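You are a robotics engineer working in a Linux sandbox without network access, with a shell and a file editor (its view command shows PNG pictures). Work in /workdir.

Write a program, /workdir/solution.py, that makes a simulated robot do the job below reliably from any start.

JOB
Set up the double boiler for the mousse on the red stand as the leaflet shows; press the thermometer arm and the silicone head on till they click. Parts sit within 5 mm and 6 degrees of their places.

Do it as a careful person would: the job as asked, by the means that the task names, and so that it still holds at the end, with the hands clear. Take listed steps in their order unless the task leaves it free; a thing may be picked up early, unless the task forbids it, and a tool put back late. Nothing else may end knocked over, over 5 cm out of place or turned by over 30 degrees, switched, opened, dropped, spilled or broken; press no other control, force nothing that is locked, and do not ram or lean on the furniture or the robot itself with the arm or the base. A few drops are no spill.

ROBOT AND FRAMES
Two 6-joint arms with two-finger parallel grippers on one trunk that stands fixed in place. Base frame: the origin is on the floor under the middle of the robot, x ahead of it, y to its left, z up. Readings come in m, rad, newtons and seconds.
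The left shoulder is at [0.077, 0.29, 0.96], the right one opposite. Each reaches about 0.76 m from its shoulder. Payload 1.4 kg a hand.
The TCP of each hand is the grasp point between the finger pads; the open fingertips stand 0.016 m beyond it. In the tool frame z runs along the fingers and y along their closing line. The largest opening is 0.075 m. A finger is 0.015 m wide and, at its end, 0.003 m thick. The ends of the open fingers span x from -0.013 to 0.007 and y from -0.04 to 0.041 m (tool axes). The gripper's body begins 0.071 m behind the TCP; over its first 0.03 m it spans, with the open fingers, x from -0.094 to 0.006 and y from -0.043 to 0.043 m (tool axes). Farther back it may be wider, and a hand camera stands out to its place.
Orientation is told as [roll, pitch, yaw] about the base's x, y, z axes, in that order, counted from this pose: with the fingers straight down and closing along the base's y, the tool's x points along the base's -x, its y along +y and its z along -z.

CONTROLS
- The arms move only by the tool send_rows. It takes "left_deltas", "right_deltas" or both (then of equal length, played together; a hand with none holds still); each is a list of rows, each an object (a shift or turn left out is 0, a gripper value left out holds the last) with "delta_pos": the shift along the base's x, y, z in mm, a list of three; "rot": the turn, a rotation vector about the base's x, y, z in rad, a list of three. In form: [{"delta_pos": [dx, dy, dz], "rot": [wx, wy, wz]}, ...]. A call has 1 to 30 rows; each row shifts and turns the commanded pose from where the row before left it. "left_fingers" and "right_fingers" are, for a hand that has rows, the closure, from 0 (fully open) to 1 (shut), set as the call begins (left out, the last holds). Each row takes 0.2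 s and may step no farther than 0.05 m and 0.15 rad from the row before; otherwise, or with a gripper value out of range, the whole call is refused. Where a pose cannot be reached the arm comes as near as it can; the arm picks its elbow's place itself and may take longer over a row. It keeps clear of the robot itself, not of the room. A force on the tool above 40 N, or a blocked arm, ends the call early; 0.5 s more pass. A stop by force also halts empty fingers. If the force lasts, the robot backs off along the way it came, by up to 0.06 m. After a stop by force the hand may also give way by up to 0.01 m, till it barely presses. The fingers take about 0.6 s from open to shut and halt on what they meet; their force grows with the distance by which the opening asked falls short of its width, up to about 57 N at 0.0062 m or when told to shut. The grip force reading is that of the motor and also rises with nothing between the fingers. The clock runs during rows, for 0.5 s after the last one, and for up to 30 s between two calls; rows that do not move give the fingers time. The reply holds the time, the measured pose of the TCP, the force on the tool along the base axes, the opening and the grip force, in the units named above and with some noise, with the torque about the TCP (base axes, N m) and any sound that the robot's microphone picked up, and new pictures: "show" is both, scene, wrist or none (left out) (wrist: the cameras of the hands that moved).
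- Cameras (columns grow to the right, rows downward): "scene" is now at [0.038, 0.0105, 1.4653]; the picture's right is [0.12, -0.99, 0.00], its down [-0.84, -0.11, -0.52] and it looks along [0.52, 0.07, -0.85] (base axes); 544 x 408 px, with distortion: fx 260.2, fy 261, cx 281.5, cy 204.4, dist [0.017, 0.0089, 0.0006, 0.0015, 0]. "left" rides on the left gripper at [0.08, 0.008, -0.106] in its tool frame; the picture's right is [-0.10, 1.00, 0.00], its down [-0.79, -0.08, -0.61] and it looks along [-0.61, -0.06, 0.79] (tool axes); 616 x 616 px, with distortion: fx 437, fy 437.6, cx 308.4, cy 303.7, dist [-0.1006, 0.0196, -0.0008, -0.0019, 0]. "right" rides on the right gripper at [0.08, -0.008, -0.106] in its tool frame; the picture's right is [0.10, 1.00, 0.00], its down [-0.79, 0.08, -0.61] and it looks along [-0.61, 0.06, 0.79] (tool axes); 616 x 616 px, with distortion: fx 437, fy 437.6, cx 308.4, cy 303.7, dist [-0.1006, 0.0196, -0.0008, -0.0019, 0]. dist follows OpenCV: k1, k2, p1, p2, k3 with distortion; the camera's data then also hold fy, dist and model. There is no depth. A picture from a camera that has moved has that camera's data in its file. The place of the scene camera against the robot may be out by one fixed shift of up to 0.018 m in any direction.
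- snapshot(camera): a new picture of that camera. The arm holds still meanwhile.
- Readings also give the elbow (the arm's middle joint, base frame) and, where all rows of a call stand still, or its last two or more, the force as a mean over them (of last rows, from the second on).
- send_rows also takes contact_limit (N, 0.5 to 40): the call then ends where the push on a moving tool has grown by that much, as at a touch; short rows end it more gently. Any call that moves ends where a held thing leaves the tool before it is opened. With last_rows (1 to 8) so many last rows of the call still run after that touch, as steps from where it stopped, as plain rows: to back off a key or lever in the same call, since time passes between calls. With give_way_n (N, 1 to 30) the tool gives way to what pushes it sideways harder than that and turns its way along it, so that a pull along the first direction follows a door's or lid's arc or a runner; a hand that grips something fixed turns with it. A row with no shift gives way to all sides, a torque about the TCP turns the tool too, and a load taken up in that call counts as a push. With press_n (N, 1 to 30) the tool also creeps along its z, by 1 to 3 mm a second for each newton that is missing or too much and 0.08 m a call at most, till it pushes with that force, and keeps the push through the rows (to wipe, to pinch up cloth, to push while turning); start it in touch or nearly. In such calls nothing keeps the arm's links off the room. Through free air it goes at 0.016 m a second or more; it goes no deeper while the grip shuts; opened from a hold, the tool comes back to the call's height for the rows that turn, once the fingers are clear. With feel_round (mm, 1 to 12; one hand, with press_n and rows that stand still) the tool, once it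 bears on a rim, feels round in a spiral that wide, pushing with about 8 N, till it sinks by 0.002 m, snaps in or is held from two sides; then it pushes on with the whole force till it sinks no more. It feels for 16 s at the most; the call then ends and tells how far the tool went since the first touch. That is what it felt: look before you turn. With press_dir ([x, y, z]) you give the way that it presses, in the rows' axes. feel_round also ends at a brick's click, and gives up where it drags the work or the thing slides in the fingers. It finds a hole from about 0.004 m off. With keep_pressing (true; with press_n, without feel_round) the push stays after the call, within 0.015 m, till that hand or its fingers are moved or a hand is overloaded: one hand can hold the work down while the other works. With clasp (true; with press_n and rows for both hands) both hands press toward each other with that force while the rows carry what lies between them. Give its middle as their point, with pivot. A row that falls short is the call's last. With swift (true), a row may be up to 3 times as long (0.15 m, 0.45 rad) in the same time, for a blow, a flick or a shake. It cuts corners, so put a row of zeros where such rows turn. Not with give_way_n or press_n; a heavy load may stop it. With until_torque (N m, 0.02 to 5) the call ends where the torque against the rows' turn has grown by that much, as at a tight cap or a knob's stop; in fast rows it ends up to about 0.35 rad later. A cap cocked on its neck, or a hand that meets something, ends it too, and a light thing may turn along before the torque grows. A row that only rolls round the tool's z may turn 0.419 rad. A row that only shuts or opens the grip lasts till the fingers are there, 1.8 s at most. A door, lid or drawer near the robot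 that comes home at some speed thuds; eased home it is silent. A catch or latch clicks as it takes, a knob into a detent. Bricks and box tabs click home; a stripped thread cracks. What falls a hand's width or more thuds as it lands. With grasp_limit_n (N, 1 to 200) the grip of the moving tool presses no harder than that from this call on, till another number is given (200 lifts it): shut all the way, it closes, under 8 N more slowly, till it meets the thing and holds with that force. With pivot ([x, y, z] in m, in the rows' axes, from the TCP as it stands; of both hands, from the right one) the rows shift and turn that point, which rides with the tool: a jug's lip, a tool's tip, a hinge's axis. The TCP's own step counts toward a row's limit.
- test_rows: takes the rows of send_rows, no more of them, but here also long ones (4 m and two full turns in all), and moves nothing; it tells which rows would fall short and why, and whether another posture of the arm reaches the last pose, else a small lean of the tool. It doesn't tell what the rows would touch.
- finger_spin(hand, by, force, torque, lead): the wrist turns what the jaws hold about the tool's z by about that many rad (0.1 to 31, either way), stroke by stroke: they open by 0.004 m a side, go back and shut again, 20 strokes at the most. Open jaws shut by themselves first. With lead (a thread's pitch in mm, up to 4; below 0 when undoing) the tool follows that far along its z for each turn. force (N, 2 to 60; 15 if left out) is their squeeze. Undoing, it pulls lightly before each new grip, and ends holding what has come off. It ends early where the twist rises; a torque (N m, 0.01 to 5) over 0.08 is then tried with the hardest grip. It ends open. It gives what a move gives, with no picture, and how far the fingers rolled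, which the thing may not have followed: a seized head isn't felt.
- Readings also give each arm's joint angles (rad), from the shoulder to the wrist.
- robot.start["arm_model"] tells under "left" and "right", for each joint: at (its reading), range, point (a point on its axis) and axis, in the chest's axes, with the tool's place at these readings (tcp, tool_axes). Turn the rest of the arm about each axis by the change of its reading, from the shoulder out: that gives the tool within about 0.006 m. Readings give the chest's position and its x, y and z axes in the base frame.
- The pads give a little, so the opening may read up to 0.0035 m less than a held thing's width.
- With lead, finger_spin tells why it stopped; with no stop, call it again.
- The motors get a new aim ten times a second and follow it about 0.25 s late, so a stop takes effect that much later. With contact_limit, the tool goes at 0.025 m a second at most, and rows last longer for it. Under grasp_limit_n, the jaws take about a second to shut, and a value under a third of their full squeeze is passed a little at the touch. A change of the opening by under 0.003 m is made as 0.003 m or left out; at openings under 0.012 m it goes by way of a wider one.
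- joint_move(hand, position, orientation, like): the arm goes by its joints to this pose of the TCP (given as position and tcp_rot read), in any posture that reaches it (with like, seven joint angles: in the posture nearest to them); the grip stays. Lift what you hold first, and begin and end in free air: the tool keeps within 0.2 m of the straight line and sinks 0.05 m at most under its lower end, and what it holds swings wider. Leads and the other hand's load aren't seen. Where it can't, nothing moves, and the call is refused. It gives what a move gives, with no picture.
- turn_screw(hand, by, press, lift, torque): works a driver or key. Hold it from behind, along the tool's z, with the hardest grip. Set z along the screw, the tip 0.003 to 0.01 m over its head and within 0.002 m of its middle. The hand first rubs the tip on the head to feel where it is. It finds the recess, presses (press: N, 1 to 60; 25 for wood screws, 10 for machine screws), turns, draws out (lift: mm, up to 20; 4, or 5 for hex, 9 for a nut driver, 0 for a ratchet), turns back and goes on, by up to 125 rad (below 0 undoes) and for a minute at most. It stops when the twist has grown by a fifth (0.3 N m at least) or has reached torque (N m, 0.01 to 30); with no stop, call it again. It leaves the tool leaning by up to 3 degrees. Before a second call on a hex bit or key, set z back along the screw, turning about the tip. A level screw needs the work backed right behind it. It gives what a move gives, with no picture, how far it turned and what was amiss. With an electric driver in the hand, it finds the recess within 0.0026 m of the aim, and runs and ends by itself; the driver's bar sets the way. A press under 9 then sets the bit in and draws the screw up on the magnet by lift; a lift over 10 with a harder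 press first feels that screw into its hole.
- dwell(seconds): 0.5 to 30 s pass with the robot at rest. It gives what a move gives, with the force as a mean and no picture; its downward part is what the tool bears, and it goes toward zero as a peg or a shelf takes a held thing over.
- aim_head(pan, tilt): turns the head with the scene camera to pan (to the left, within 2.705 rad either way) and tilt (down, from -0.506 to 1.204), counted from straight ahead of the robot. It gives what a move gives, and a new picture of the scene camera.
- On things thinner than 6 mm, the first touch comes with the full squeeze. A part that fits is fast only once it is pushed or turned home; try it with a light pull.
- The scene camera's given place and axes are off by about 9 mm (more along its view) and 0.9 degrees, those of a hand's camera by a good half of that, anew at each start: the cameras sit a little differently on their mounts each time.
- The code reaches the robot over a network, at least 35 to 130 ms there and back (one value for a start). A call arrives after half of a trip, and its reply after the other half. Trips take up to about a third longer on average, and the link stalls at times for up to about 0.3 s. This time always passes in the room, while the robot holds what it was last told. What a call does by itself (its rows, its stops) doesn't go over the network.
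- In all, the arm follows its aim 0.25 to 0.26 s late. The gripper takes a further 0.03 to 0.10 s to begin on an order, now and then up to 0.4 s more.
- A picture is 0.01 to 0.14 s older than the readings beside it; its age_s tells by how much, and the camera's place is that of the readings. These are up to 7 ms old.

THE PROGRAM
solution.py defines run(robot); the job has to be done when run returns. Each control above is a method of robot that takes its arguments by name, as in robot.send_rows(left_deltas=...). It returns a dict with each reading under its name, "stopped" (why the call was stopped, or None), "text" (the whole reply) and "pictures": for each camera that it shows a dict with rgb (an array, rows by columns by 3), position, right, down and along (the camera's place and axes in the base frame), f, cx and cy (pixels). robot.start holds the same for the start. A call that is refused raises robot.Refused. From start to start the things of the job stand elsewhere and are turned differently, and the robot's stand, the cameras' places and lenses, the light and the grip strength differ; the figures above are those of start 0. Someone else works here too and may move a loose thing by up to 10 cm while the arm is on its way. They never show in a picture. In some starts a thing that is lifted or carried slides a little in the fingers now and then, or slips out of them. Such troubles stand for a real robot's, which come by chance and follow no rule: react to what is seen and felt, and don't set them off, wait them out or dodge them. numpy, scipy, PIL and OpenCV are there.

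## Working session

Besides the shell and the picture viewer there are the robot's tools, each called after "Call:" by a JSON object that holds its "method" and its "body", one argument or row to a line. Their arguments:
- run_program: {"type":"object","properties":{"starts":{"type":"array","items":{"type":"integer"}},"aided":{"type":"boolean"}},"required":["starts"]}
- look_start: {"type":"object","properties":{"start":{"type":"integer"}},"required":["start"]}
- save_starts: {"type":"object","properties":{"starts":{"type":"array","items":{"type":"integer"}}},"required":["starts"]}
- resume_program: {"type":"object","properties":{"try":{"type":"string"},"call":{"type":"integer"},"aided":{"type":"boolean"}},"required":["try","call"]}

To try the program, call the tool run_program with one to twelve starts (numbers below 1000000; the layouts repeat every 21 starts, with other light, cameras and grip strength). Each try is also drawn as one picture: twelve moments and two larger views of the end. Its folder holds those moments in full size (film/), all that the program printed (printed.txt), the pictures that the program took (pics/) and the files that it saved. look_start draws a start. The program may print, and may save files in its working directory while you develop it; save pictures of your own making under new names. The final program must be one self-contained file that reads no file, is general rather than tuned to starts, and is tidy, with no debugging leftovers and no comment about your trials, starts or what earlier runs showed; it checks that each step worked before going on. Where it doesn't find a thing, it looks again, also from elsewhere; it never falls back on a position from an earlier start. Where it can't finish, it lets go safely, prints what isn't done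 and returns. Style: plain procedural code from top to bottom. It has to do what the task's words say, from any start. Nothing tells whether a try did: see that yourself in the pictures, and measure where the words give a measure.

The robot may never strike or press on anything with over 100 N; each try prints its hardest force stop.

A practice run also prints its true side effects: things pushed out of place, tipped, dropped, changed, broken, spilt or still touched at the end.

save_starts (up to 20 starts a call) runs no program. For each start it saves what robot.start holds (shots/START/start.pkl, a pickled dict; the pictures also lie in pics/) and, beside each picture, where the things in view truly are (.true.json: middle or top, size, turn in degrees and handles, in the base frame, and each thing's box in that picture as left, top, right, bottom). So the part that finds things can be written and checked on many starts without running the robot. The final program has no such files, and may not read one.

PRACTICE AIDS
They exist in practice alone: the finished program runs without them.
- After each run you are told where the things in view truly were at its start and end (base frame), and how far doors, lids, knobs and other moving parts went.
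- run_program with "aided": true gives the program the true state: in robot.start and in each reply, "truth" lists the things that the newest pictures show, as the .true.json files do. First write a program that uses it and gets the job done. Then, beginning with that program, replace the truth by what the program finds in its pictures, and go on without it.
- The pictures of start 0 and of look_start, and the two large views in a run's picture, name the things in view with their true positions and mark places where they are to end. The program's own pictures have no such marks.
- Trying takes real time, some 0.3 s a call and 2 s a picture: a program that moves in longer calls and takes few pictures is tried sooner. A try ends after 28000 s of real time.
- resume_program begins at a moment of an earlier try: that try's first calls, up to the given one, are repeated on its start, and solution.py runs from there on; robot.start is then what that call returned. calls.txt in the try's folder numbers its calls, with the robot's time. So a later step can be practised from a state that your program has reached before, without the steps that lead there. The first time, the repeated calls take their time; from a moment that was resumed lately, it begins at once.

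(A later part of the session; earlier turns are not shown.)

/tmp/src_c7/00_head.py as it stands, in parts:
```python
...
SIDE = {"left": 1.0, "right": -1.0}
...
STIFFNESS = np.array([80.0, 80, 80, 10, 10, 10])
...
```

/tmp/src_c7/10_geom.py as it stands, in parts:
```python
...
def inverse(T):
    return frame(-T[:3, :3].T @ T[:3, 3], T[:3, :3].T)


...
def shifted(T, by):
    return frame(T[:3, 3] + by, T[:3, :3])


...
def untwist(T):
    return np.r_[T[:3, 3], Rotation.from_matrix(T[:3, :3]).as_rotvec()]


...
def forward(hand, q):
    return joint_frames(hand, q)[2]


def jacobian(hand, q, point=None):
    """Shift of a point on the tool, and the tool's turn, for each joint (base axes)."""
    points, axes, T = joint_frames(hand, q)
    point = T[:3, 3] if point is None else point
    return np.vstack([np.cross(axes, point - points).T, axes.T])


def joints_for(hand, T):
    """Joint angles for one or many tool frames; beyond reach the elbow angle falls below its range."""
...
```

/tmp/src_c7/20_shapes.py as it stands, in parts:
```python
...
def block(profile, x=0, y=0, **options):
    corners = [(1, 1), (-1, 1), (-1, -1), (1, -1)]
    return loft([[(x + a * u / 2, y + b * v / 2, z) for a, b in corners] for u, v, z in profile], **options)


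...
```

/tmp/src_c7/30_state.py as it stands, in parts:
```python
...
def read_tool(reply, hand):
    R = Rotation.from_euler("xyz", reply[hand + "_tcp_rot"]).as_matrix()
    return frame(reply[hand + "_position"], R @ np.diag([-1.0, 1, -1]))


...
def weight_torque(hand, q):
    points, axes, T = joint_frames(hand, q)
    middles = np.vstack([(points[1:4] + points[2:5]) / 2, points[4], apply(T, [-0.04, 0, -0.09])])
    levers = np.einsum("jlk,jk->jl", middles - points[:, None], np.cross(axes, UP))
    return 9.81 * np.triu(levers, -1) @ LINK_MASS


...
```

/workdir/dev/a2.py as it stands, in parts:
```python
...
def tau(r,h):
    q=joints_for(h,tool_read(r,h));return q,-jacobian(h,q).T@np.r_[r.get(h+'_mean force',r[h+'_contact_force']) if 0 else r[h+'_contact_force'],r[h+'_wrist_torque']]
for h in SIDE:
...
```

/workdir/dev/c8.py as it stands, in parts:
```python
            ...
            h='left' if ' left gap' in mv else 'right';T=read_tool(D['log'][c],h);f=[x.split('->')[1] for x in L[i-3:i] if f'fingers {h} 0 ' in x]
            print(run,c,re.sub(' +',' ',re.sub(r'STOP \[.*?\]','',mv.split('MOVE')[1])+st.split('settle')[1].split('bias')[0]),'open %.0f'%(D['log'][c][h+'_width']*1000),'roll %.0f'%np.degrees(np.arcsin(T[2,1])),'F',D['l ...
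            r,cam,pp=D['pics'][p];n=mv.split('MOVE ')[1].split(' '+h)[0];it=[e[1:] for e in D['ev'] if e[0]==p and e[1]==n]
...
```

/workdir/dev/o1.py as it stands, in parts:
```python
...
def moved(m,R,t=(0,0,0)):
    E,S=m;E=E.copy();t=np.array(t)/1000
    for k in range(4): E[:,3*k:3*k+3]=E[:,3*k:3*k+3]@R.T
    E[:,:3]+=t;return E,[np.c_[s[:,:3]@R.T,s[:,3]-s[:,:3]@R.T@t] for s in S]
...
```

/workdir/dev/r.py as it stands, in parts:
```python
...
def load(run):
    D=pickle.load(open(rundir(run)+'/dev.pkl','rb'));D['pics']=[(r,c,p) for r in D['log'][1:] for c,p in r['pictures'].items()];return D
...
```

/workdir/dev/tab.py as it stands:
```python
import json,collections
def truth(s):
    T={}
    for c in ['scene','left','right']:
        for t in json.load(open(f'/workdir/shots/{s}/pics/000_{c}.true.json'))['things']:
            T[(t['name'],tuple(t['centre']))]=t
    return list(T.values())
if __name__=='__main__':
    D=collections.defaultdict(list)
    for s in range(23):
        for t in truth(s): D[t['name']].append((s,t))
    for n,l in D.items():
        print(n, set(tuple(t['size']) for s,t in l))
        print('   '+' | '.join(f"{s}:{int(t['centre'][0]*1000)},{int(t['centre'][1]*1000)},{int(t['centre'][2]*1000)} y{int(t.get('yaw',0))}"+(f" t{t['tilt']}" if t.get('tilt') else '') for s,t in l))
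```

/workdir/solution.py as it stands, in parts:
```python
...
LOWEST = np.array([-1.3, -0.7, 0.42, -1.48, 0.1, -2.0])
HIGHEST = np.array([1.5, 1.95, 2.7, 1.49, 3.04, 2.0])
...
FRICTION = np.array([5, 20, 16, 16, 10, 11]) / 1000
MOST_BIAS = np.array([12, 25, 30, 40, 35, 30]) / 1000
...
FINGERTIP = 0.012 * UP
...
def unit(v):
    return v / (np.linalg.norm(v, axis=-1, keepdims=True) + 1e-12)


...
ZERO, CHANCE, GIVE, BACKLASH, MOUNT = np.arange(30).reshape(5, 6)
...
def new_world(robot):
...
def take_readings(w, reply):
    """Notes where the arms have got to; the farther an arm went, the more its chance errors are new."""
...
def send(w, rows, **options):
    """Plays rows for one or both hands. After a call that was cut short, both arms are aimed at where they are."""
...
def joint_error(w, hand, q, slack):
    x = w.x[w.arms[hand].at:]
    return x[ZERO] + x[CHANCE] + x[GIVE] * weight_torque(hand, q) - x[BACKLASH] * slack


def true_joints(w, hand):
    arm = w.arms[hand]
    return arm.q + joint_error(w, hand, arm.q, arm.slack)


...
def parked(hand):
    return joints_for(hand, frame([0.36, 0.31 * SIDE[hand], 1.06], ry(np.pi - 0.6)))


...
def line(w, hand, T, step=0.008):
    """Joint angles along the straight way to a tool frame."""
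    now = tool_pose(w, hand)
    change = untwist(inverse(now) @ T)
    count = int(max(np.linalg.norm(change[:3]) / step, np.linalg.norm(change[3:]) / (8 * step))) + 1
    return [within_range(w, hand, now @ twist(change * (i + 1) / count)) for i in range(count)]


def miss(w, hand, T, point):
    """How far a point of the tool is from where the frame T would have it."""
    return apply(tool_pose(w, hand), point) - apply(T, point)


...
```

```bash
cd /workdir/dev; cat > d3.py <<'E'
from r import *
rows=[]
for f in sorted(glob.glob('/workdir/runs/02[2-9]*/dev.pkl')+glob.glob('/workdir/runs/0[3-9]*/dev.pkl')):
    run=f.split('/')[-2].replace('_start','_');log=pickle.load(open(f,'rb'))['log']
    for i,e in enumerate(log):
        d=e.get('drive')
        if d and d['ok']:
            h=d['h'];k=e['call'][1][h+'_deltas']
            rows.append(dict(d,run=run,i=i,t=e['t'],qr=joints_for(h,read_tool(e,h)),qr0=joints_for(h,read_tool(log[i-1],h)),rows=k,F=e[h+'_contact_force'],M=e[h+'_wrist_torque']))
pickle.dump(rows,open('/tmp/drives.pkl','wb'));print(len(rows))
E
python3 d3.py; python3 - <<'E'
from s import *
R=[r for r in pickle.load(open('/tmp/drives.pkl','rb')) if not r['push'] and r['held'] not in('pot','bowl')]
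g=lambda k:np.array([r[k] for r in R])
want=g('goal')-g('q0');moved=g('q')-g('q0');err=g('q')-g('goal');need=(g('bias')+g('fr')*g('way')-err)*1000;n=g('n');q=g('goal')
tau=np.array([weight_torque(r['h'],r['goal']) for r in R])
for j in (1,2,3):
  print('joint',j)
  for lo,hi in ((20,40),(40,50),(50,65),(65,85),(85,160)):
    s=(np.degrees(q[:,2])>lo)&(np.degrees(q[:,2])<hi);o=[]
    for name,m in (('small',(n==2)&(abs(want[:,j])<.03)),('long',(n>4)&(abs(want[:,j])>.03))):
      for sg in (1,-1):
        k=s&m&(g('way')[:,j]*sg>.9)&(moved[:,j]*sg>.002);o.append(f"{name}{sg:+} {np.median(need[k,j]):5.0f}±{1.48*np.median(abs(need[k,j]-np.median(need[k,j]))):3.0f} ({k.sum():3})")
    print(lo,hi,f'tau {tau[s,j].mean():.1f}',*o)
E
```

```text
6272
joint 1
20 40 tau 13.6 small+1    29± 21 ( 50) small-1   -26± 15 ( 41) long+1    27± 20 ( 58) long-1   -19± 24 ( 29)
40 50 tau 13.1 small+1    30±  5 ( 23) small-1   -26±  6 ( 22) long+1    26±  8 ( 43) long-1   -31±  6 ( 26)
50 65 tau 12.6 small+1    26±  6 ( 81) small-1   -28±  6 ( 53) long+1    25±  6 (123) long-1   -29±  9 ( 57)
65 85 tau 11.2 small+1    26±  6 (116) small-1   -28±  6 ( 45) long+1    22±  6 (371) long-1   -27±  6 (183)
85 160 tau 8.5 small+1    21±  5 (256) small-1   -25±  5 (102) long+1    20±  5 (748) long-1   -19±  8 (974)
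joint 2
20 40 tau 5.7 small+1     7± 21 ( 39) small-1   -18± 43 ( 52) long+1     4± 42 ( 15) long-1   -32± 39 ( 87)
40 50 tau 5.5 small+1     2± 10 ( 30) small-1   -24± 10 ( 19) long+1    -5± 18 (  7) long-1   -26± 17 ( 62)
50 65 tau 5.5 small+1     7± 12 ( 94) small-1   -22± 13 ( 87) long+1     6± 12 ( 49) long-1   -24± 13 (132)
65 85 tau 5.5 small+1    11±  9 (116) small-1   -22±  8 (114) long+1    11±  8 (145) long-1   -21±  9 (385)
85 160 tau 5.1 small+1    10±  7 (231) small-1   -19±  6 (192) long+1    13±  6 (995) long-1   -20±  7 (542)
joint 3
20 40 tau 0.5 small+1    25± 21 ( 63) small-1   -14± 18 ( 46) long+1    20± 26 ( 74) long-1   -17± 23 ( 13)
40 50 tau 0.4 small+1    19±  9 ( 27) small-1    -7±  8 ( 31) long+1    18± 12 ( 55) long-1   -11± 15 ( 15)
50 65 tau 0.4 small+1    17±  7 ( 83) small-1   -12±  9 ( 93) long+1    16± 10 (104) long-1   -13±  9 ( 76)
65 85 tau 0.5 small+1    14±  7 (108) small-1   -16±  9 (117) long+1    15±  8 (262) long-1   -15±  8 (282)
85 160 tau 0.7 small+1    16±  9 (185) small-1   -14±  8 (292) long+1    15±  7 (728) long-1   -18±  8 (1012)
```

```bash
cd /workdir/dev; sed -n '/^def jacobian/,/^def joints_for/p' ../src/10_geom.py | head -12; cat > d4.py <<'E'
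from s import *
R=[r for r in pickle.load(open('/tmp/drives.pkl','rb')) if not r['push'] and r['held'] not in('pot','bowl')]
tot=[]
for run in sorted({r['run'] for r in R}):
  if not run.startswith(sys.argv[1]): continue
  for h in SIDE:
    A=[];b=[];E=[]
    for r in R:
        if r['run']!=run or r['h']!=h: continue
        q=r['goal'];T=forward(h,q);Ji=np.linalg.inv(jacobian(h,q))@np.block([[np.eye(3),np.zeros((3,3))],[np.zeros((3,3)),T[:3,:3]]]);tau=weight_torque(h,q)
        need=(r['bias']+r['fr']*r['way']-(r['q']-q))*1000;mv=r['q']-r['q0']
        for j in range(6):
            if abs(r['way'][j])>.9 and mv[j]*r['way'][j]>.002:
                e=np.eye(6)[j];A.append(np.r_[Ji[j],e*r['way'][j],e[1]*tau[1]*r['way'][j],e[1:4]*tau[j]]);b.append(need[j]);E.append((j,q[2]))
    A,b,E=np.array(A),np.array(b),np.array(E);o=[]
    for M in (A[:,6:],A):
        W=np.ones(len(b))
        for _ in range(8): x=np.linalg.lstsq(M*W[:,None],b*W,rcond=None)[0];res=b-M@x;W=1/np.sqrt(1+(res/8)**2)
        k=(E[:,0]==2)&(E[:,1]<1.05);o.append(f'{np.mean(abs(res)):.1f}/{np.mean(abs(res[k])) if k.any() else 0:.0f}')
    print(run,h[0],*o,x.round(1))
E
python3 d4.py 026
```

```text
def jacobian(hand, q, point=None):
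    """Shift of a point on the tool, and the tool's turn, for each joint (base axes)."""
    points, axes, T = joint_frames(hand, q)
    point = T[:3, 3] if point is None else point
    return np.vstack([np.cross(axes, point - points).T, axes.T])


def joints_for(hand, T):
026_40 l 3.3/0 3.1/0 [ 0.6 -0.5  0.6 -0.4  1.4 -0.2  6.   5.2 15.  14.7 14.8 14.1  1.9 -0.4 -0.2 -3.8]
026_40 r 3.0/0 2.9/0 [ 0.5 -0.  -0.4  0.1 -0.5 -0.5  5.3  5.4 16.4 16.  14.3 14.1  1.9 -0.6 -0.6 -1.1]
026_42 l 7.1/20 6.3/17 [-0.1 -0.4  0.1 -1.7  4.5  0.3  5.6  6.4 16.3 13.  14.2 12.5  1.7 -0.2 -0.9 -1.2]
026_42 r 4.6/2 4.2/9 [ 0.5 -0.7 -0.3 -1.4  2.8  1.6  5.1  3.3 14.9 16.5 11.7 13.2  2.  -0.5 -0.5 -2.4]
026_43 l 5.4/16 4.2/9 [ 1.  -1.  -1.1  2.3  2.6 -2.2  6.7  6.5 16.  12.7 11.4  9.9  1.8 -0.6 -0.2 -4.8]
026_43 r 5.0/5 4.6/5 [ 1.  -0.1 -0.1  1.5  1.9  0.4  5.8  8.8 13.3 13.9 13.7 11.2  1.6 -0.6 -0.4 -1.4]
026_47 l 4.3/14 4.0/9 [ 0.4 -0.7 -0.5  0.1  1.2  0.1  6.5  9.4 17.3 18.  13.6  9.9  1.5 -0.6  0.1 -4.6]
026_47 r 4.7/14 4.3/11 [ 0.8 -0.2  0.2  0.   0.3  0.8  4.7 10.6 16.1 17.  13.6 12.7  1.3 -0.5  0.  -5.2]
026_48 l 5.5/19 3.9/11 [ 0.3 -1.1  0.7 -2.9  1.2  4.   7.5  3.9 17.1 16.4 12.5 10.   1.8 -0.4 -0.1 -0.8]
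026_48 r 7.5/19 5.7/11 [ 1.4  0.4  0.3  2.2  0.4  0.4  5.3  7.2 14.9 14.6 13.5 12.9  1.6 -0.6  0.1 -4.6]
026_52 l 5.4/21 3.8/8 [ 1.7 -0.2  0.4  0.3  1.8  0.1  5.2  7.6 17.2 15.6 13.7 11.2  1.5 -0.7  0.3 -3.1]
026_52 r 4.5/10 4.1/10 [ 0.5  0.3 -0.8 -2.2 -0.9  1.7  6.2  3.1 15.7 19.1 12.4 11.4  1.8 -0.2 -0.6 -3. ]
026_54 l 4.1/11 3.7/9 [ 0.3  0.5  0.4 -1.  -2.9  0.1  5.9  8.8 17.8 15.1 13.7 11.5  1.5 -0.3 -0.5 -3.5]
026_54 r 5.3/21 5.3/21 [ 0.  -0.2 -0.   0.3  0.2  0.2  4.2  5.9 16.2 18.6 15.5 13.4  1.6 -0.3 -0.6 -1.8]
026_62 l 4.2/4 3.8/4 [ 0.2 -0.7 -1.6 -0.6  0.2 -1.   6.3  5.7 17.2 14.9 12.4 14.3  1.9 -0.6 -0.6 -1.1]
026_62 r 5.4/19 4.5/14 [-0.4 -0.4 -1.1 -1.9 -1.4  0.9  6.5  3.3 14.9 15.1 11.  11.9  1.9 -0.2 -1.  -2.6]
```

```bash
cd /workdir/dev; cat > d5.py <<'E'
from s import *
R=[r for r in pickle.load(open('/tmp/drives.pkl','rb')) if not r['push'] and not r['held'] and r['run'].startswith(sys.argv[1])]
g=lambda k:np.array([r[k] for r in R])
moved=g('q')-g('q0');err=g('q')-g('goal');need=(g('bias')+g('fr')*g('way')-err)*1000;n=g('n');q=g('goal')
felt=np.array([-jacobian(r['h'],r['qr']).T@np.r_[r['F'],r['M']]/STIFFNESS for r in R])*1000
mad=lambda v:f"{np.median(v):4.0f}±{1.48*np.median(abs(v-np.median(v))):3.0f}"
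for j in (1,2,3):
  print('joint',j)
  for lo,hi in ((20,30),(30,40),(40,50),(50,65),(65,85),(85,160)):
    s=(np.degrees(q[:,2])>lo)&(np.degrees(q[:,2])<hi);o=[]
    for sg in (1,-1):
        k=s&(g('way')[:,j]*sg>.9)&(moved[:,j]*sg>.004);o.append(f"{sg:+} need {mad(need[k,j])} felt {mad(felt[k,j])} ({k.sum():3})")
    print(lo,hi,*o,'diff',mad((need-felt)[s,j]))
np.set_printoptions(formatter={'float':lambda x:'%.0f'%x})
if sys.argv[2:]:
  for r,a,b in zip(R,need,felt):
    if r['run']==sys.argv[2] and r['i'] in eval(sys.argv[3]): print(r['i'],np.degrees(r['goal'][2]).round(),'lead',((r['bias']+r['fr']*r['way'])*1000)[1:4],'need',a[1:4],'felt',b[1:4],'diff',(a-b)[1:4])
E
python3 d5.py 02 026_48 "[*range(540,549),*range(652,661)]"
```

```text
joint 1
20 30 +1 need   25± 28 felt   -7± 10 ( 35) -1 need   -3± 20 felt   -8± 13 ( 19) diff   21± 36
30 40 +1 need   26± 15 felt  -10± 11 ( 39) -1 need  -25±  8 felt   -0± 21 ( 14) diff   17± 32
40 50 +1 need   28±  9 felt  -13±  9 ( 51) -1 need  -26±  5 felt  -12± 11 ( 28) diff    7± 41
50 65 +1 need   25±  6 felt   -6± 15 (193) -1 need  -28±  8 felt   -6± 17 ( 63) diff   17± 28
65 85 +1 need   22±  6 felt   -6±  8 (517) -1 need  -26±  6 felt    2± 12 (156) diff   17± 21
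85 160 +1 need   19±  5 felt    5± 10 (914) -1 need  -19±  8 felt    2±  6 (957) diff    1± 25
joint 2
20 30 +1 need    6± 40 felt    4± 13 (  9) -1 need  -42± 52 felt  -13± 13 ( 45) diff  -23± 52
30 40 +1 need    8± 34 felt    9± 13 ( 31) -1 need  -24± 37 felt  -20± 12 ( 47) diff  -11± 32
40 50 +1 need   -1± 12 felt   13±  8 ( 25) -1 need  -27± 17 felt  -22± 12 ( 58) diff   -7± 16
50 65 +1 need    7± 10 felt    9±  9 (133) -1 need  -22± 12 felt  -25±  8 (179) diff   -0± 14
65 85 +1 need    9±  8 felt   10±  9 (261) -1 need  -21±  9 felt  -22±  6 (441) diff   -1± 11
85 160 +1 need   12±  7 felt   12±  8 (1217) -1 need  -20±  7 felt  -16±  8 (683) diff   -1±  9
joint 3
20 30 +1 need   30± 37 felt -122±119 ( 48) -1 need  -21± 48 felt  -83±211 ( 11) diff  122±127
30 40 +1 need   19± 21 felt -121±133 ( 41) -1 need   -8± 27 felt   13±137 ( 35) diff   66±183
40 50 +1 need   19±  9 felt  -81±146 ( 53) -1 need   -9± 10 felt   42±161 ( 33) diff   46±183
50 65 +1 need   16±  8 felt -141± 93 (126) -1 need  -12±  8 felt    1±105 (156) diff   38±153
65 85 +1 need   15±  8 felt  -98± 86 (301) -1 need  -14±  8 felt  -19±134 (397) diff   59±121
85 160 +1 need   15±  7 felt   -2±104 (790) -1 need  -16±  7 felt   10± 78 (1141) diff  -15± 92
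541 31.0 lead [-28 -13 5] need [-6 -43 14] felt [14 23 191] diff [-20 -66 -177]
542 31.0 lead [34 -41 43] need [53 -70 39] felt [14 8 8] diff [39 -78 31]
543 31.0 lead [44 -47 9] need [44 -56 16] felt [-17 -25 -190] diff [60 -32 206]
544 37.0 lead [44 -12 13] need [17 -21 11] felt [12 12 66] diff [5 -33 -56]
545 37.0 lead [-17 -47 12] need [-27 -19 8] felt [-9 -3 24] diff [-18 -16 -16]
546 37.0 lead [-22 -9 10] need [-24 -13 4] felt [15 28 224] diff [-39 -40 -219]
547 37.0 lead [-14 -32 7] need [-6 -26 13] felt [-11 -12 -71] diff [5 -14 84]
548 37.0 lead [29 -10 41] need [26 -22 28] felt [5 6 42] diff [21 -28 -15]
652 35.0 lead [-24 -13 33] need [-1 -46 25] felt [24 33 236] diff [-24 -79 -212]
653 35.0 lead [41 -41 -3] need [39 -60 10] felt [-24 -33 -233] diff [62 -28 242]
654 35.0 lead [-12 -45 30] need [-12 -58 36] felt [-8 2 71] diff [-4 -60 -36]
655 35.0 lead [6 -47 33] need [15 -53 34] felt [-8 -10 -67] diff [22 -43 101]
656 40.0 lead [42 -11 5] need [35 -7 1] felt [23 15 37] diff [12 -22 -36]
657 41.0 lead [-9 -9 3] need [-13 -4 -7] felt [20 29 198] diff [-33 -33 -205]
658 41.0 lead [-11 -6 -3] need [-15 -6 -5] felt [9 23 191] diff [-24 -28 -196]
659 41.0 lead [-13 -20 -4] need [-18 -23 2] felt [5 18 168] diff [-22 -41 -166]
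660 41.0 lead [-16 -48 32] need [-13 -26 14] felt [-16 -15 -69] diff [4 -11 83]
```

```bash
cd /workdir; sed -n '/^def joint_frames/,$p' src/10_geom.py; cat > dev/t9.py <<'E'
import pickle as pk
def run(robot):
    w=new_world(robot);h='right';arm=w.arms[h];rng=np.random.default_rng(1);out=[]
    def jm(aim):
        T=forward(h,aim)
        r=robot.joint_move(hand=h,position=T[:3,3].tolist(),orientation=Rotation.from_matrix(T[:3,:3]@np.diag([-1.,1,-1])).as_euler('xyz').tolist(),like=np.insert(aim,2,0).tolist())
        arm.aim=aim;return take_readings(w,r)
    def rows(aim):
        a,b=forward(h,arm.aim),forward(h,aim);arm.aim=aim
        return take_readings(w,robot.send_rows(right_deltas=[{"delta_pos": (500 * (b - a)[:3, 3]).tolist(), "rot": (untwist(b @ inverse(a))[3:]/2).tolist()}]*2+[{"delta_pos":[0,0,0]}]))
    jm(parked(h))
    for e in (33,45,65):
        q0=np.radians([-15,35-e/3,e,45,90,0])
        for name,f in (('rows',rows),('jm',jm)):
            jm(q0);T0=forward(h,q0)
            for i in range(22):
                goal=joints_for(h,shifted(T0,rng.normal(0,.002,3)));way=np.clip((goal-arm.q)/.0022,-1,1);tau=weight_torque(h,goal)
                lead=np.array([5.8,5.5+1.75*tau[1],16,16,13.3,12])/1000*way;qa=arm.q
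                r=f(goal+lead);out.append((e,name,qa,goal,lead,arm.q,r['right_joint angles'],r['t'],r['stopped']))
    pk.dump(out,open('out.pkl','wb'))
E
cat src/*.py dev/t9.py > solution.py
```

```text
def joint_frames(hand, q):
    """Points and axes of the six joints, and the frame of the tool."""
    s = SIDE[hand]
    base = np.array([0.06, 0.3 * s, 0.96])
    R = rz(-s * q[0])
    across = R[:, 1]
    shoulder = base + 0.02 * R[:, 0]
    R = R @ ry(q[1])
    elbow = shoulder + UPPER_ARM * R[:, 2]
    R = R @ ry(q[2])
    wrist = elbow + R @ FOREARM
    R = R @ ry(q[3])
    centre = wrist + WRIST * R[:, 2]
    swing = -s * R[:, 0]
    R = R @ rx(-s * (q[4] - np.pi / 2)) @ rz(-s * q[5])
    points = np.array([base, shoulder, elbow, wrist, centre, centre])
    axes = np.array([-s * UP, across, across, across, swing, -s * R[:, 2]])
    return points, axes, frame(centre + R @ TOOL, R)


def forward(hand, q):
    return joint_frames(hand, q)[2]


def jacobian(hand, q, point=None):
    """Shift of a point on the tool, and the tool's turn, for each joint (base axes)."""
    points, axes, T = joint_frames(hand, q)
    point = T[:3, 3] if point is None else point
    return np.vstack([np.cross(axes, point - points).T, axes.T])


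def joints_for(hand, T):
    """Joint angles for one or many tool frames; beyond reach the elbow angle falls below its range."""
    s = SIDE[hand]
    R = T[..., :3, :3]
    x, y, z = np.moveaxis(T[..., :3, 3] - R @ TOOL - [0.06, 0.3 * s, 0.96], -1, 0)
    pan = np.arctan2(y, x)
    cos, sin = np.cos(pan)[..., None], np.sin(pan)[..., None]
    ahead, across = cos * R[..., 0, :] + sin * R[..., 1, :], cos * R[..., 1, :] - sin * R[..., 0, :]
    pitch = np.arctan2(ahead[..., 2], R[..., 2, 2]) % (2 * np.pi)
    swing = -np.arcsin(np.clip(across[..., 2], -1, 1))
    roll = np.arctan2(across[..., 0], across[..., 1])
    out, up = np.hypot(x, y) - 0.02 - WRIST * np.sin(pitch), z - WRIST * np.cos(pitch)
    fore, crook = np.linalg.norm(FOREARM), np.arctan2(-FOREARM[0], FOREARM[2])
    k = (out * out + up * up - UPPER_ARM ** 2 - fore ** 2) / (2 * UPPER_ARM * fore)
    bend = np.arccos(np.clip(k, -1, 1)) - np.maximum(k - 1, 0)
    lift = np.arctan2(out, up) - np.arctan2(fore * np.sin(bend), UPPER_ARM + fore * np.cos(bend))
    return np.stack([-s * pan, lift, bend + crook, pitch - lift - bend - crook, np.pi / 2 - s * swing, -s * roll], -1)
```

Call:
{"method": "run_program", "body": {
  "starts": [42],
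  "aided": true
}}

```text
start 42: the program ran to its end; ended at 147 s after 139 calls; force stops 0; side effects: none; picture: runs/027_start42/film.png
truly, at the start (base frame, m): pot stand middle [0.584, 0.036, 0.821], turned -89.0 degrees; small steel pot middle [0.444, 0.349, 0.776], turned 135.0 degrees; small glass bowl middle [0.71, 0.372, 0.773], turned -86.0 degrees; chocolate chunk middle [0.367, -0.037, 0.748], turned -179.0 degrees; chocolate chunk middle [0.378, 0.022, 0.752], turned 34.0 degrees; chocolate chunk middle [0.422, -0.107, 0.752], turned -161.0 degrees; yolk cup middle [0.424, 0.135, 0.761], turned -91.0 degrees; beech spatula middle [0.545, -0.397, 0.763], turned -94.0 degrees; spatula handle middle [0.553, -0.337, 0.764], turned -94.0 degrees; dial thermometer middle [0.603, -0.191, 0.758], turned -176.0 degrees; silicone head middle [0.492, -0.262, 0.765], turned -94.0 degrees; thermometer arm middle [0.413, -0.154, 0.747], turned -180.0 degrees; chocolate platter middle [0.423, 0.0, 0.744], turned -90.0 degrees; utensil rest middle [0.56, -0.329, 0.793], turned -94.0 degrees
truly, at the end (base frame, m): pot stand middle [0.584, 0.036, 0.821], turned -89.0 degrees; small steel pot middle [0.444, 0.349, 0.776], turned 135.0 degrees; small glass bowl middle [0.71, 0.372, 0.773], turned -86.0 degrees; chocolate chunk middle [0.367, -0.037, 0.748], turned -179.0 degrees; chocolate chunk middle [0.378, 0.022, 0.752], turned 34.0 degrees; chocolate chunk middle [0.422, -0.107, 0.752], turned -161.0 degrees; yolk cup middle [0.424, 0.135, 0.761], turned -91.0 degrees; beech spatula middle [0.545, -0.397, 0.763], turned -94.0 degrees; spatula handle middle [0.553, -0.337, 0.764], turned -94.0 degrees; dial thermometer middle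 [0.603, -0.191, 0.758], turned -176.0 degrees; silicone head middle [0.492, -0.262, 0.765], turned -94.0 degrees; thermometer arm middle [0.413, -0.154, 0.747], turned -180.0 degrees; chocolate platter middle [0.423, 0.0, 0.744], turned -90.0 degrees; utensil rest middle [0.56, -0.329, 0.793], turned -94.0 degrees
```

```bash
cd /workdir/dev; cat > d6.py <<'E'
from s import *
O=pickle.load(open(sorted(glob.glob('/workdir/runs/*/out.pkl'))[-1],'rb'))
np.set_printoptions(formatter={'float':lambda x:'%.1f'%x})
for key in dict.fromkeys(o[:2] for o in O):
    R=[o for o in O if o[:2]==key];qa,goal,lead,q,jr,t=[np.array([o[i] for o in R]) for i in range(2,8)]
    e=np.array([np.linalg.norm((forward('right',a)-forward('right',b))[:3,3]) for a,b in zip(q,goal)])*1000
    d=(np.delete(jr,2,1)-q)*1000
    print(key,f'tcp err med {np.median(e):.1f} max {e.max():.1f} dt {np.median(np.diff(t)):.1f}','joint err',((q-goal)*1000).mean(0)[1:4],((q-goal)*1000).std(0)[1:4],'read-model',d.mean(0),d.std(0),{o[8] for o in R})
E
python3 d6.py
```

```text
(33, 'rows') tcp err med 2.2 max 7.3 dt 1.2 joint err [1.6 3.0 -2.3] [7.7 14.1 9.3] read-model [-0.0 0.3 -0.4 0.2 0.4 0.2] [0.7 1.6 3.0 2.1 1.5 0.6] {None}
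(33, 'jm') tcp err med 5.9 max 17.9 dt 0.9 joint err [2.1 0.2 -2.4] [8.9 15.7 19.3] read-model [-0.1 0.3 -0.5 0.3 -0.4 -0.1] [0.6 2.7 4.9 3.4 1.4 0.5] {None}
(45, 'rows') tcp err med 3.6 max 6.4 dt 1.2 joint err [2.7 2.5 2.9] [6.2 11.6 9.1] read-model [-0.0 -0.0 0.1 0.2 0.2 -0.0] [0.7 1.5 2.6 1.8 1.2 0.6] {None}
(45, 'jm') tcp err med 4.4 max 13.3 dt 0.9 joint err [3.4 -1.4 2.5] [9.5 9.5 14.4] read-model [-0.1 -0.1 0.5 -0.5 -0.2 0.2] [0.7 1.3 2.2 1.7 1.3 0.6] {None}
(65, 'rows') tcp err med 3.7 max 6.9 dt 1.2 joint err [0.8 4.8 -1.4] [3.2 7.2 4.5] read-model [-0.3 0.1 -0.3 0.4 -0.0 -0.1] [0.6 0.9 1.5 1.4 1.3 0.5] {None}
(65, 'jm') tcp err med 2.7 max 8.3 dt 0.9 joint err [2.0 4.0 0.4] [6.2 6.6 8.1] read-model [-0.3 0.3 -0.9 0.5 -0.3 -0.1] [0.8 0.7 1.5 1.2 1.4 0.8] {None}
```

```bash
cd /workdir/dev; python3 - <<'E'
from s import *
O=pickle.load(open(sorted(glob.glob('/workdir/runs/*/out.pkl'))[-1],'rb'))
np.set_printoptions(formatter={'float':lambda x:'%3.0f'%x})
for e in (33,):
  A=[[o for o in O if o[:2]==(e,m)] for m in ('rows','jm')]
  for a,b in list(zip(*A))[:16]:
    print(*[f"want {(o[3]-o[2])[1:4]*1000} lead {o[4][1:4]*1000} err {(o[5]-o[3])[1:4]*1000}" for o in (a,b)],sep=' | ')
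E
```

```text
want [ 17 -32  -3] lead [ 21 -16 -16] err [ 17 -25  -1] | want [  4  36 -16] lead [ 20  16 -16] err [ 10  -6  18]
want [-40  61 -12] lead [-20  16 -16] err [ 14 -24  14] | want [  8 -39   8] lead [ 21 -16  16] err [  0   8 -15]
want [ -2   7  -8] lead [-21  16 -16] err [  3  -7   8] | want [ -5  -6  18] lead [-20 -16  16] err [  8 -10  -4]
want [ 16 -25   6] lead [ 21 -16  16] err [  1   9 -16] | want [ -6  26 -15] lead [-21  16 -16] err [  8 -17  23]
want [-33  54 -16] lead [-20  16 -16] err [ -7  16  -4] | want [ 15 -46  17] lead [ 21 -16  16] err [ -8  10 -21]
want [ 29 -53  19] lead [ 21 -16  16] err [  6  -9  -4] | want [-16  51 -17] lead [-21  16 -16] err [ 14   3  19]
want [-21  29  -1] lead [-20  16 -10] err [ 15 -17  10] | want [ -4 -25  -7] lead [-21 -16 -16] err [-14  18 -14]
want [  3 -24  13] lead [ 21 -16  16] err [  4  -4  -2] | want [ 20 -40  31] lead [ 21 -16  16] err [ -2 -21 -12]
want [-46  84 -37] lead [-20  16 -16] err [  1   2   9] | want [  7  20   8] lead [ 21  16  16] err [  4  10  -5]
want [ 29 -55  13] lead [ 21 -16  16] err [  3   1 -11] | want [-55  96 -49] lead [-20  16 -16] err [  4  22  16]
want [ 33 -54  27] lead [ 21 -16  16] err [  7  -9   2] | want [ 12 -57   2] lead [ 20 -16  13] err [ -4   3 -19]
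want [  5 -24  19] lead [ 21 -16  16] err [ -4  13 -13] | want [ 52 -107  75] lead [ 21 -16  16] err [-10  27 -29]
want [-39  64 -21] lead [-21  16 -16] err [-15  31 -14] | want [  3 -20  29] lead [ 21 -16  16] err [  9  -7  -4]
want [  9 -11   0] lead [ 21 -16   3] err [-11  21  -7] | want [-41  90 -48] lead [-21  16 -16] err [ 19 -18  29]
want [ 16 -37  17] lead [ 21 -16  16] err [ -1   5  -8] | want [ 11 -41  -1] lead [ 21 -16  -6] err [  3 -12 -23]
want [ -8  13  -2] lead [-21  16 -14] err [  8   1  10] | want [ -1 -11  43] lead [ -8 -16  16] err [ -3   6 -13]
```

```bash
cd /workdir; cat > dev/t9.py <<'E'
import pickle as pk
V=[0]
NULL=np.array([0,1,-2,1,0,0])/6**.5
def drive(w, hand, path, push=0.0, carried=1.0, **options):
    arm = w.arms[hand]
    last, way, slack, aims = true_joints(w, hand), np.zeros(6), arm.slack, [arm.aim]
    free_run = np.maximum(0.003 - w.x[arm.at + BACKLASH], 0.001)
    ramp=[1]*len(path)
    if V[0]==3 and len(path)==2: path=path+path+path[:1];ramp=[.4,.7,.87,1,1]
    for q, k in zip(path, ramp):
        way = np.clip(way + (q - last) / 0.0022, -1, 1)
        slack = np.clip(slack + (q - last) / free_run, -1, 1)
        lead = arm.bias + arm.friction * way*k
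        if V[0]: tau=weight_torque(hand,q)[1]-8.5;lead[1]+=tau*(1.75*way[1]*k-.55)/1000
        aim = np.clip(q - joint_error(w, hand, q, slack) + lead, LOWEST - [0, 0, 0.12, 0.045, 0.05, 0.05], HIGHEST + 0.04)
        step = untwist(inverse(forward(hand, aims[-1])) @ forward(hand, aim))
        pieces = int(max(np.linalg.norm(step[:3]) / 0.047, np.linalg.norm(step[3:]) / 0.143)) + 1
        aims += list(np.linspace(aims[-1], aim, pieces + 1)[1:])
        last = q
    frames = [forward(hand, aim) for aim in aims]
    rows = [{"delta_pos": (1000 * (b - a)[:3, 3]).tolist(), "rot": untwist(b @ inverse(a))[3:].tolist()} for a, b in zip(frames, frames[1:])]
    for i in range(0, len(rows), 30):
        if not send(w, {hand: rows[i:i + 30]}, **options)["whole"]: print('stop');return False
    arm.aim, arm.way = aims[-1], way
    return True
def idle(q,e,mm):
    most=mm/1000/(0.106*np.sin(q[2]-.24));return NULL*np.clip(NULL@e,-most,most)*(q[2]<1.2)
def drive_freely(w, hand, path, **options):
    arm = w.arms[hand]
    if not drive(w, hand, path + path[-1:], **options): return False
    short = path[-1] - true_joints(w, hand)
    if V[0]: short-=idle(path[-1],short,2)
    short = np.clip(short, -0.03, 0.03)
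    arm.bias = np.clip(arm.bias + 0.35 * short, -MOST_BIAS, MOST_BIAS)
    arm.friction = np.clip(arm.friction + 0.2 * short * arm.way, 0.6 * FRICTION, 2 * FRICTION)
    return True
def run(robot):
    w=new_world(robot);h='right';arm=w.arms[h];out=[]
    def jm(aim):
        T=forward(h,aim)
        r=robot.joint_move(hand=h,position=T[:3,3].tolist(),orientation=Rotation.from_matrix(T[:3,:3]@np.diag([-1.,1,-1])).as_euler('xyz').tolist(),like=np.insert(aim,2,0).tolist())
        arm.aim=aim;return take_readings(w,r)
    jm(parked(h))
    for V[0] in range(4):
        rng=np.random.default_rng(1);arm.bias=np.zeros(6);arm.friction=FRICTION.copy()
        for e in (65,36,45,55,40,50,34,60,38,43):
            T=forward(h,np.radians([-15,38-e/3,e,45,90,0]+rng.normal(0,[5,1,0,8,8,20])));way=unit(T[:3,2]*[0,0,0]+[-.5,0,1]) if e%2 else unit(np.array([-1,0,.5]))
            drive_freely(w,h,line(w,h,shifted(T,.035*way),.015));drive_freely(w,h,line(w,h,shifted(T,.003*way),.005));E=[]
            for i in range(6):
                p=line(w,h,T)
                if V[0]>1 and len(p)==1: p=[p[0]-idle(p[0],p[0]-true_joints(w,h),.7)]
                drive_freely(w,h,p);E.append(np.linalg.norm(miss(w,h,T,FINGERTIP))*1000)
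                if E[-1]<1.2: break
            out.append((V[0],e,E))
    for v in range(4):
        E=[o[2] for o in out if o[0]==v];A=np.concatenate(E);print(v,'calls',[len(e) for e in E],'first %.1f'%np.mean([e[0] for e in E]),'mean %.1f max %.1f >4: %d'%(A.mean(),A.max(),(A>4).sum()))
E
cat src/*.py dev/t9.py > solution.py
```

```text
(no output)
```

Call:
{"method": "run_program", "body": {
  "starts": [42,48],
  "aided": true
}}

```text
start 42: the program ran to its end; ended at 406 s after 257 calls; force stops 0; side effects: none; picture: runs/028_start42/film.png
truly, at the start (base frame, m): pot stand middle [0.584, 0.036, 0.821], turned -89.0 degrees; small steel pot middle [0.444, 0.349, 0.776], turned 135.0 degrees; small glass bowl middle [0.71, 0.372, 0.773], turned -86.0 degrees; chocolate chunk middle [0.367, -0.037, 0.748], turned -179.0 degrees; chocolate chunk middle [0.378, 0.022, 0.752], turned 34.0 degrees; chocolate chunk middle [0.422, -0.107, 0.752], turned -161.0 degrees; yolk cup middle [0.424, 0.135, 0.761], turned -91.0 degrees; beech spatula middle [0.545, -0.397, 0.763], turned -94.0 degrees; spatula handle middle [0.553, -0.337, 0.764], turned -94.0 degrees; dial thermometer middle [0.603, -0.191, 0.758], turned -176.0 degrees; silicone head middle [0.492, -0.262, 0.765], turned -94.0 degrees; thermometer arm middle [0.413, -0.154, 0.747], turned -180.0 degrees; chocolate platter middle [0.423, 0.0, 0.744], turned -90.0 degrees; utensil rest middle [0.56, -0.329, 0.793], turned -94.0 degrees
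truly, at the end (base frame, m): pot stand middle [0.584, 0.036, 0.821], turned -89.0 degrees; small steel pot middle [0.444, 0.349, 0.776], turned 135.0 degrees; small glass bowl middle [0.71, 0.372, 0.773], turned -86.0 degrees; chocolate chunk middle [0.367, -0.037, 0.748], turned -179.0 degrees; chocolate chunk middle [0.378, 0.022, 0.752], turned 34.0 degrees; chocolate chunk middle [0.422, -0.107, 0.752], turned -161.0 degrees; yolk cup middle [0.424, 0.135, 0.761], turned -91.0 degrees; beech spatula middle [0.545, -0.397, 0.763], turned -94.0 degrees; spatula handle middle [0.553, -0.337, 0.764], turned -94.0 degrees; dial thermometer middle [0.603, -0.191, 0.758], turned -176.0 degrees; silicone head middle [0.492, -0.262, 0.765], turned -94.0 degrees; thermometer arm middle [0.413, -0.154, 0.747], turned -180.0 degrees; chocolate platter middle [0.423, 0.0, 0.744], turned -90.0 degrees
0 calls [1, 6, 6, 1, 2, 2, 6, 4, 6, 6] first 3.6 mean 3.8 max 16.4 >4: 16
1 calls [1, 6, 6, 4, 3, 4, 6, 1, 3, 6] first 3.0 mean 2.6 max 5.9 >4: 6
2 calls [4, 2, 6, 6, 4, 6, 4, 3, 6, 6] first 3.1 mean 2.6 max 10.2 >4: 5
3 calls [6, 6, 6, 5, 6, 6, 6, 1, 6, 1] first 5.1 mean 5.2 max 23.9 >4: 24

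start 48: the program ran to its end; ended at 373 s after 241 calls; force stops 0; side effects: none; picture: runs/028_start48/film.png
truly, at the start (base frame, m): pot stand middle [0.603, 0.102, 0.821], turned -92.0 degrees; small steel pot middle [0.44, 0.44, 0.776], turned 33.0 degrees; small glass bowl middle [0.694, 0.436, 0.773], turned -5.0 degrees; chocolate chunk middle [0.471, 0.248, 0.748], turned 3.0 degrees; chocolate chunk middle [0.388, -0.028, 0.748], turned -142.0 degrees; chocolate chunk middle [0.407, 0.142, 0.756], turned 172.0 degrees; yolk cup middle [0.405, 0.28, 0.761], turned -171.0 degrees; beech spatula middle [0.508, -0.284, 0.763], turned -90.0 degrees; spatula handle middle [0.512, -0.227, 0.764], turned -92.0 degrees; dial thermometer middle [0.531, -0.198, 0.808], turned 10.0 degrees; silicone head middle [0.446, -0.153, 0.765], turned -90.0 degrees; thermometer arm middle [0.741, -0.298, 0.747], turned -150.0 degrees; chocolate platter middle [0.431, 0.108, 0.744], turned -80.0 degrees; utensil rest middle [0.518, -0.216, 0.793], turned -90.0 degrees
truly, at the end (base frame, m): pot stand middle [0.603, 0.102, 0.821], turned -92.0 degrees; small steel pot middle [0.44, 0.44, 0.776], turned 33.0 degrees; small glass bowl middle [0.694, 0.436, 0.773], turned -5.0 degrees; chocolate chunk middle [0.471, 0.248, 0.748], turned 3.0 degrees; chocolate chunk middle [0.388, -0.028, 0.748], turned -142.0 degrees; chocolate chunk middle [0.407, 0.142, 0.756], turned 172.0 degrees; yolk cup middle [0.405, 0.28, 0.761], turned -171.0 degrees; beech spatula middle [0.508, -0.284, 0.763], turned -90.0 degrees; spatula handle middle [0.512, -0.227, 0.764], turned -92.0 degrees; dial thermometer middle [0.531, -0.198, 0.808], turned 10.0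 degrees; silicone head middle [0.446, -0.153, 0.765], turned -90.0 degrees; thermometer arm middle [0.741, -0.298, 0.747], turned -150.0 degrees; chocolate platter middle [0.431, 0.108, 0.744], turned -80.0 degrees
0 calls [2, 6, 6, 6, 3, 6, 6, 5, 1, 1] first 2.4 mean 3.0 max 9.4 >4: 12
1 calls [4, 6, 3, 5, 6, 1, 5, 3, 6, 5] first 3.0 mean 2.8 max 13.4 >4: 7
2 calls [5, 6, 5, 6, 2, 2, 3, 5, 1, 2] first 2.3 mean 3.1 max 19.9 >4: 7
3 calls [2, 5, 4, 1, 3, 3, 6, 2, 5, 6] first 4.5 mean 4.0 max 19.6 >4: 13
```

```bash
cd /workdir; cat > dev/t10.py <<'E'
def run(robot):
    w=new_world(robot);h='right';arm=w.arms[h];rng=np.random.default_rng(1)
    np.set_printoptions(formatter={'float':lambda x:'%.0f'%x})
    def jm(aim):
        T=forward(h,aim)
        r=robot.joint_move(hand=h,position=T[:3,3].tolist(),orientation=Rotation.from_matrix(T[:3,:3]@np.diag([-1.,1,-1])).as_euler('xyz').tolist(),like=np.insert(aim,2,0).tolist())
        arm.aim=aim;return take_readings(w,r)
    def rows(*aims):
        F=[forward(h,a) for a in (arm.aim,)+aims];arm.aim=aims[-1]
        r=take_readings(w,robot.send_rows(right_deltas=[{"delta_pos": (1000 * (b - a)[:3, 3]).tolist(), "rot": (untwist(b @ inverse(a))[3:]).tolist()} for a,b in zip(F,F[1:])]))
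        return ((np.delete(r['right_joint angles'],2)-aims[-1])*1000)[1:4]
    jm(parked(h))
    def both(q0,d,hold=1):
        d=np.r_[0,d,0,0]/1000;o=[rows(q0+s*d/2,q0+s*d,q0+s*d,q0+s*d,*[q0+s*d*k for k in(.8,.6,.4,.2,0)],*[q0]*hold) for s in(1,-1)]
        return f'mid {(o[0]+o[1])/2} half {(o[0]-o[1])/2}'
    for e in (35,50):
        q0=np.radians([-15,35-e/3,e,45,90,0]);jm(q0)
        for k in range(4):
            print(e,k,'all',both(q0,[70,50,50]),'| null',both(q0,[70,-140,70]),'| held',both(q0,[70,-140,70],8))
            for _ in range(5): rows(q0+rng.choice([-1,1],6)*[.005,.025,.016,.016,.013,.012])
E
cat src/*.py dev/t10.py > solution.py
```

```text
(no output)
```

Call:
{"method": "run_program", "body": {
  "starts": [42],
  "aided": true
}}

```text
start 42: the program crashed; ended at 26 s after 14 calls; force stops 0; side effects: none; picture: runs/029_start42/film.png
truly, at the start (base frame, m): pot stand middle [0.584, 0.036, 0.821], turned -89.0 degrees; small steel pot middle [0.444, 0.349, 0.776], turned 135.0 degrees; small glass bowl middle [0.71, 0.372, 0.773], turned -86.0 degrees; chocolate chunk middle [0.367, -0.037, 0.748], turned -179.0 degrees; chocolate chunk middle [0.378, 0.022, 0.752], turned 34.0 degrees; chocolate chunk middle [0.422, -0.107, 0.752], turned -161.0 degrees; yolk cup middle [0.424, 0.135, 0.761], turned -91.0 degrees; beech spatula middle [0.545, -0.397, 0.763], turned -94.0 degrees; spatula handle middle [0.553, -0.337, 0.764], turned -94.0 degrees; dial thermometer middle [0.603, -0.191, 0.758], turned -176.0 degrees; silicone head middle [0.492, -0.262, 0.765], turned -94.0 degrees; thermometer arm middle [0.413, -0.154, 0.747], turned -180.0 degrees; chocolate platter middle [0.423, 0.0, 0.744], turned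 -90.0 degrees; utensil rest middle [0.56, -0.329, 0.793], turned -94.0 degrees
truly, at the end (base frame, m): pot stand middle [0.584, 0.036, 0.821], turned -89.0 degrees; small steel pot middle [0.444, 0.349, 0.776], turned 135.0 degrees; small glass bowl middle [0.71, 0.372, 0.773], turned -86.0 degrees; chocolate chunk middle [0.367, -0.037, 0.748], turned -179.0 degrees; chocolate chunk middle [0.378, 0.022, 0.752], turned 34.0 degrees; chocolate chunk middle [0.422, -0.107, 0.752], turned -161.0 degrees; yolk cup middle [0.424, 0.135, 0.761], turned -91.0 degrees; beech spatula middle [0.545, -0.397, 0.763], turned -94.0 degrees; spatula handle middle [0.553, -0.337, 0.764], turned -94.0 degrees; dial thermometer middle [0.603, -0.191, 0.758], turned -176.0 degrees; silicone head middle [0.492, -0.262, 0.765], turned -94.0 degrees; thermometer arm middle [0.413, -0.154, 0.747], turned -180.0 degrees; chocolate platter middle [0.423, 0.0, 0.744], turned -90.0 degrees
35 0 all mid [-8 9 -2] half [15 7 15] | null mid [0 8 -3] half [20 -17 21] | held mid [-5 16 -8] half [16 -7 15]
Traceback (most recent call last):
  File "solution.py", line 2133, in run
    print(e,k,'all',both(q0,[70,50,50]),'| null',both(q0,[70,-140,70]),'| held',both(q0,[70,-140,70],8))
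                    ~~~~^^^^^^^^^^^^^^^
  File "solution.py", line 2128, in both
    d=np.r_[0,d,0,0]/1000;o=[rows(q0+s*d/2,q0+s*d,q0+s*d,q0+s*d,*[q0+s*d*k for k in(.8,.6,.4,.2,0)],*[q0]*hold) for s in(1,-1)]
                             ~~~~^^^^^^^^^^^^^^^^^^^^^^^^^^^^^^^^^^^^^^^^^^^^^^^^^^^^^^^^^^^^^^^^^^^^^^^^^^^^^^
  File "solution.py", line 2124, in rows
    r=take_readings(w,robot.send_rows(right_deltas=[{"delta_pos": (1000 * (b - a)[:3, 3]).tolist(), "rot": (untwist(b @ inverse(a))[3:]).tolist()} for a,b in zip(F,F[1:])]))
                      ~~~~~~~~~~~~~~~^^^^^^^^^^^^^^^^^^^^^^^^^^^^^^^^^^^^^^^^^^^^^^^^^^^^^^^^^^^^^^^^^^^^^^^^^^^^^^^^^^^^^^^^^^^^^^^^^^^^^^^^^^^^^^^^^^^^^^^^^^^^^^^^^^^^^^^
Refused: row 1 steps farther than a row can; nothing moved
```

```bash
cd /workdir; sed -i 's/rows(q0+s\*d\/2,/rows(q0,q0+s*d\/3,q0+s*d*2\/3,/; s/for _ in range(5): rows(q0+rng/for _ in range(5): rows(q0,q0+rng/' dev/t10.py; cat src/*.py dev/t10.py > solution.py
```

```text
(no output)
```

Call:
{"method": "run_program", "body": {
  "starts": [42],
  "aided": true
}}

```text
start 42: the program ran to its end; ended at 215 s after 91 calls; force stops 0; side effects: none; picture: runs/030_start42/film.png
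truly, at the start (base frame, m): pot stand middle [0.584, 0.036, 0.821], turned -89.0 degrees; small steel pot middle [0.444, 0.349, 0.776], turned 135.0 degrees; small glass bowl middle [0.71, 0.372, 0.773], turned -86.0 degrees; chocolate chunk middle [0.367, -0.037, 0.748], turned -179.0 degrees; chocolate chunk middle [0.378, 0.022, 0.752], turned 34.0 degrees; chocolate chunk middle [0.422, -0.107, 0.752], turned -161.0 degrees; yolk cup middle [0.424, 0.135, 0.761], turned -91.0 degrees; beech spatula middle [0.545, -0.397, 0.763], turned -94.0 degrees; spatula handle middle [0.553, -0.337, 0.764], turned -94.0 degrees; dial thermometer middle [0.603, -0.191, 0.758], turned -176.0 degrees; silicone head middle [0.492, -0.262, 0.765], turned -94.0 degrees; thermometer arm middle [0.413, -0.154, 0.747], turned -180.0 degrees; chocolate platter middle [0.423, 0.0, 0.744], turned -90.0 degrees; utensil rest middle [0.56, -0.329, 0.793], turned -94.0 degrees
truly, at the end (base frame, m): pot stand middle [0.584, 0.036, 0.821], turned -89.0 degrees; small steel pot middle [0.444, 0.349, 0.776], turned 135.0 degrees; small glass bowl middle [0.71, 0.372, 0.773], turned -86.0 degrees; chocolate chunk middle [0.367, -0.037, 0.748], turned -179.0 degrees; chocolate chunk middle [0.378, 0.022, 0.752], turned 34.0 degrees; chocolate chunk middle [0.422, -0.107, 0.752], turned -161.0 degrees; yolk cup middle [0.424, 0.135, 0.761], turned -91.0 degrees; beech spatula middle [0.545, -0.397, 0.763], turned -94.0 degrees; spatula handle middle [0.553, -0.337, 0.764], turned -94.0 degrees; dial thermometer middle [0.603, -0.191, 0.758], turned -176.0 degrees; silicone head middle [0.492, -0.262, 0.765], turned -94.0 degrees; thermometer arm middle [0.413, -0.154, 0.747], turned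 -180.0 degrees; chocolate platter middle [0.423, 0.0, 0.744], turned -90.0 degrees
35 0 all mid [-3 11 -6] half [22 2 22] | null mid [2 2 3] half [22 -21 24] | held mid [1 9 1] half [17 -6 15]
35 1 all mid [-11 18 -12] half [16 1 18] | null mid [-8 25 -14] half [15 -6 16] | held mid [-1 10 -7] half [19 -14 20]
35 2 all mid [5 -1 4] half [14 8 16] | null mid [1 2 3] half [21 -20 22] | held mid [-1 9 -1] half [17 -9 17]
35 3 all mid [20 -31 23] half [22 -9 21] | null mid [7 -13 13] half [20 -17 20] | held mid [11 -19 16] half [18 -13 19]
50 0 all mid [4 2 5] half [23 1 20] | null mid [7 -7 10] half [20 -14 18] | held mid [9 -10 11] half [22 -17 18]
50 1 all mid [9 -7 4] half [17 14 17] | null mid [3 3 -1] half [23 -19 21] | held mid [0 5 -1] half [22 -19 21]
50 2 all mid [12 -13 13] half [19 5 21] | null mid [6 -3 6] half [21 -20 21] | held mid [6 -3 6] half [21 -18 21]
50 3 all mid [11 -14 12] half [22 6 22] | null mid [6 -7 7] half [21 -21 22] | held mid [5 -2 3] half [19 -14 18]
```

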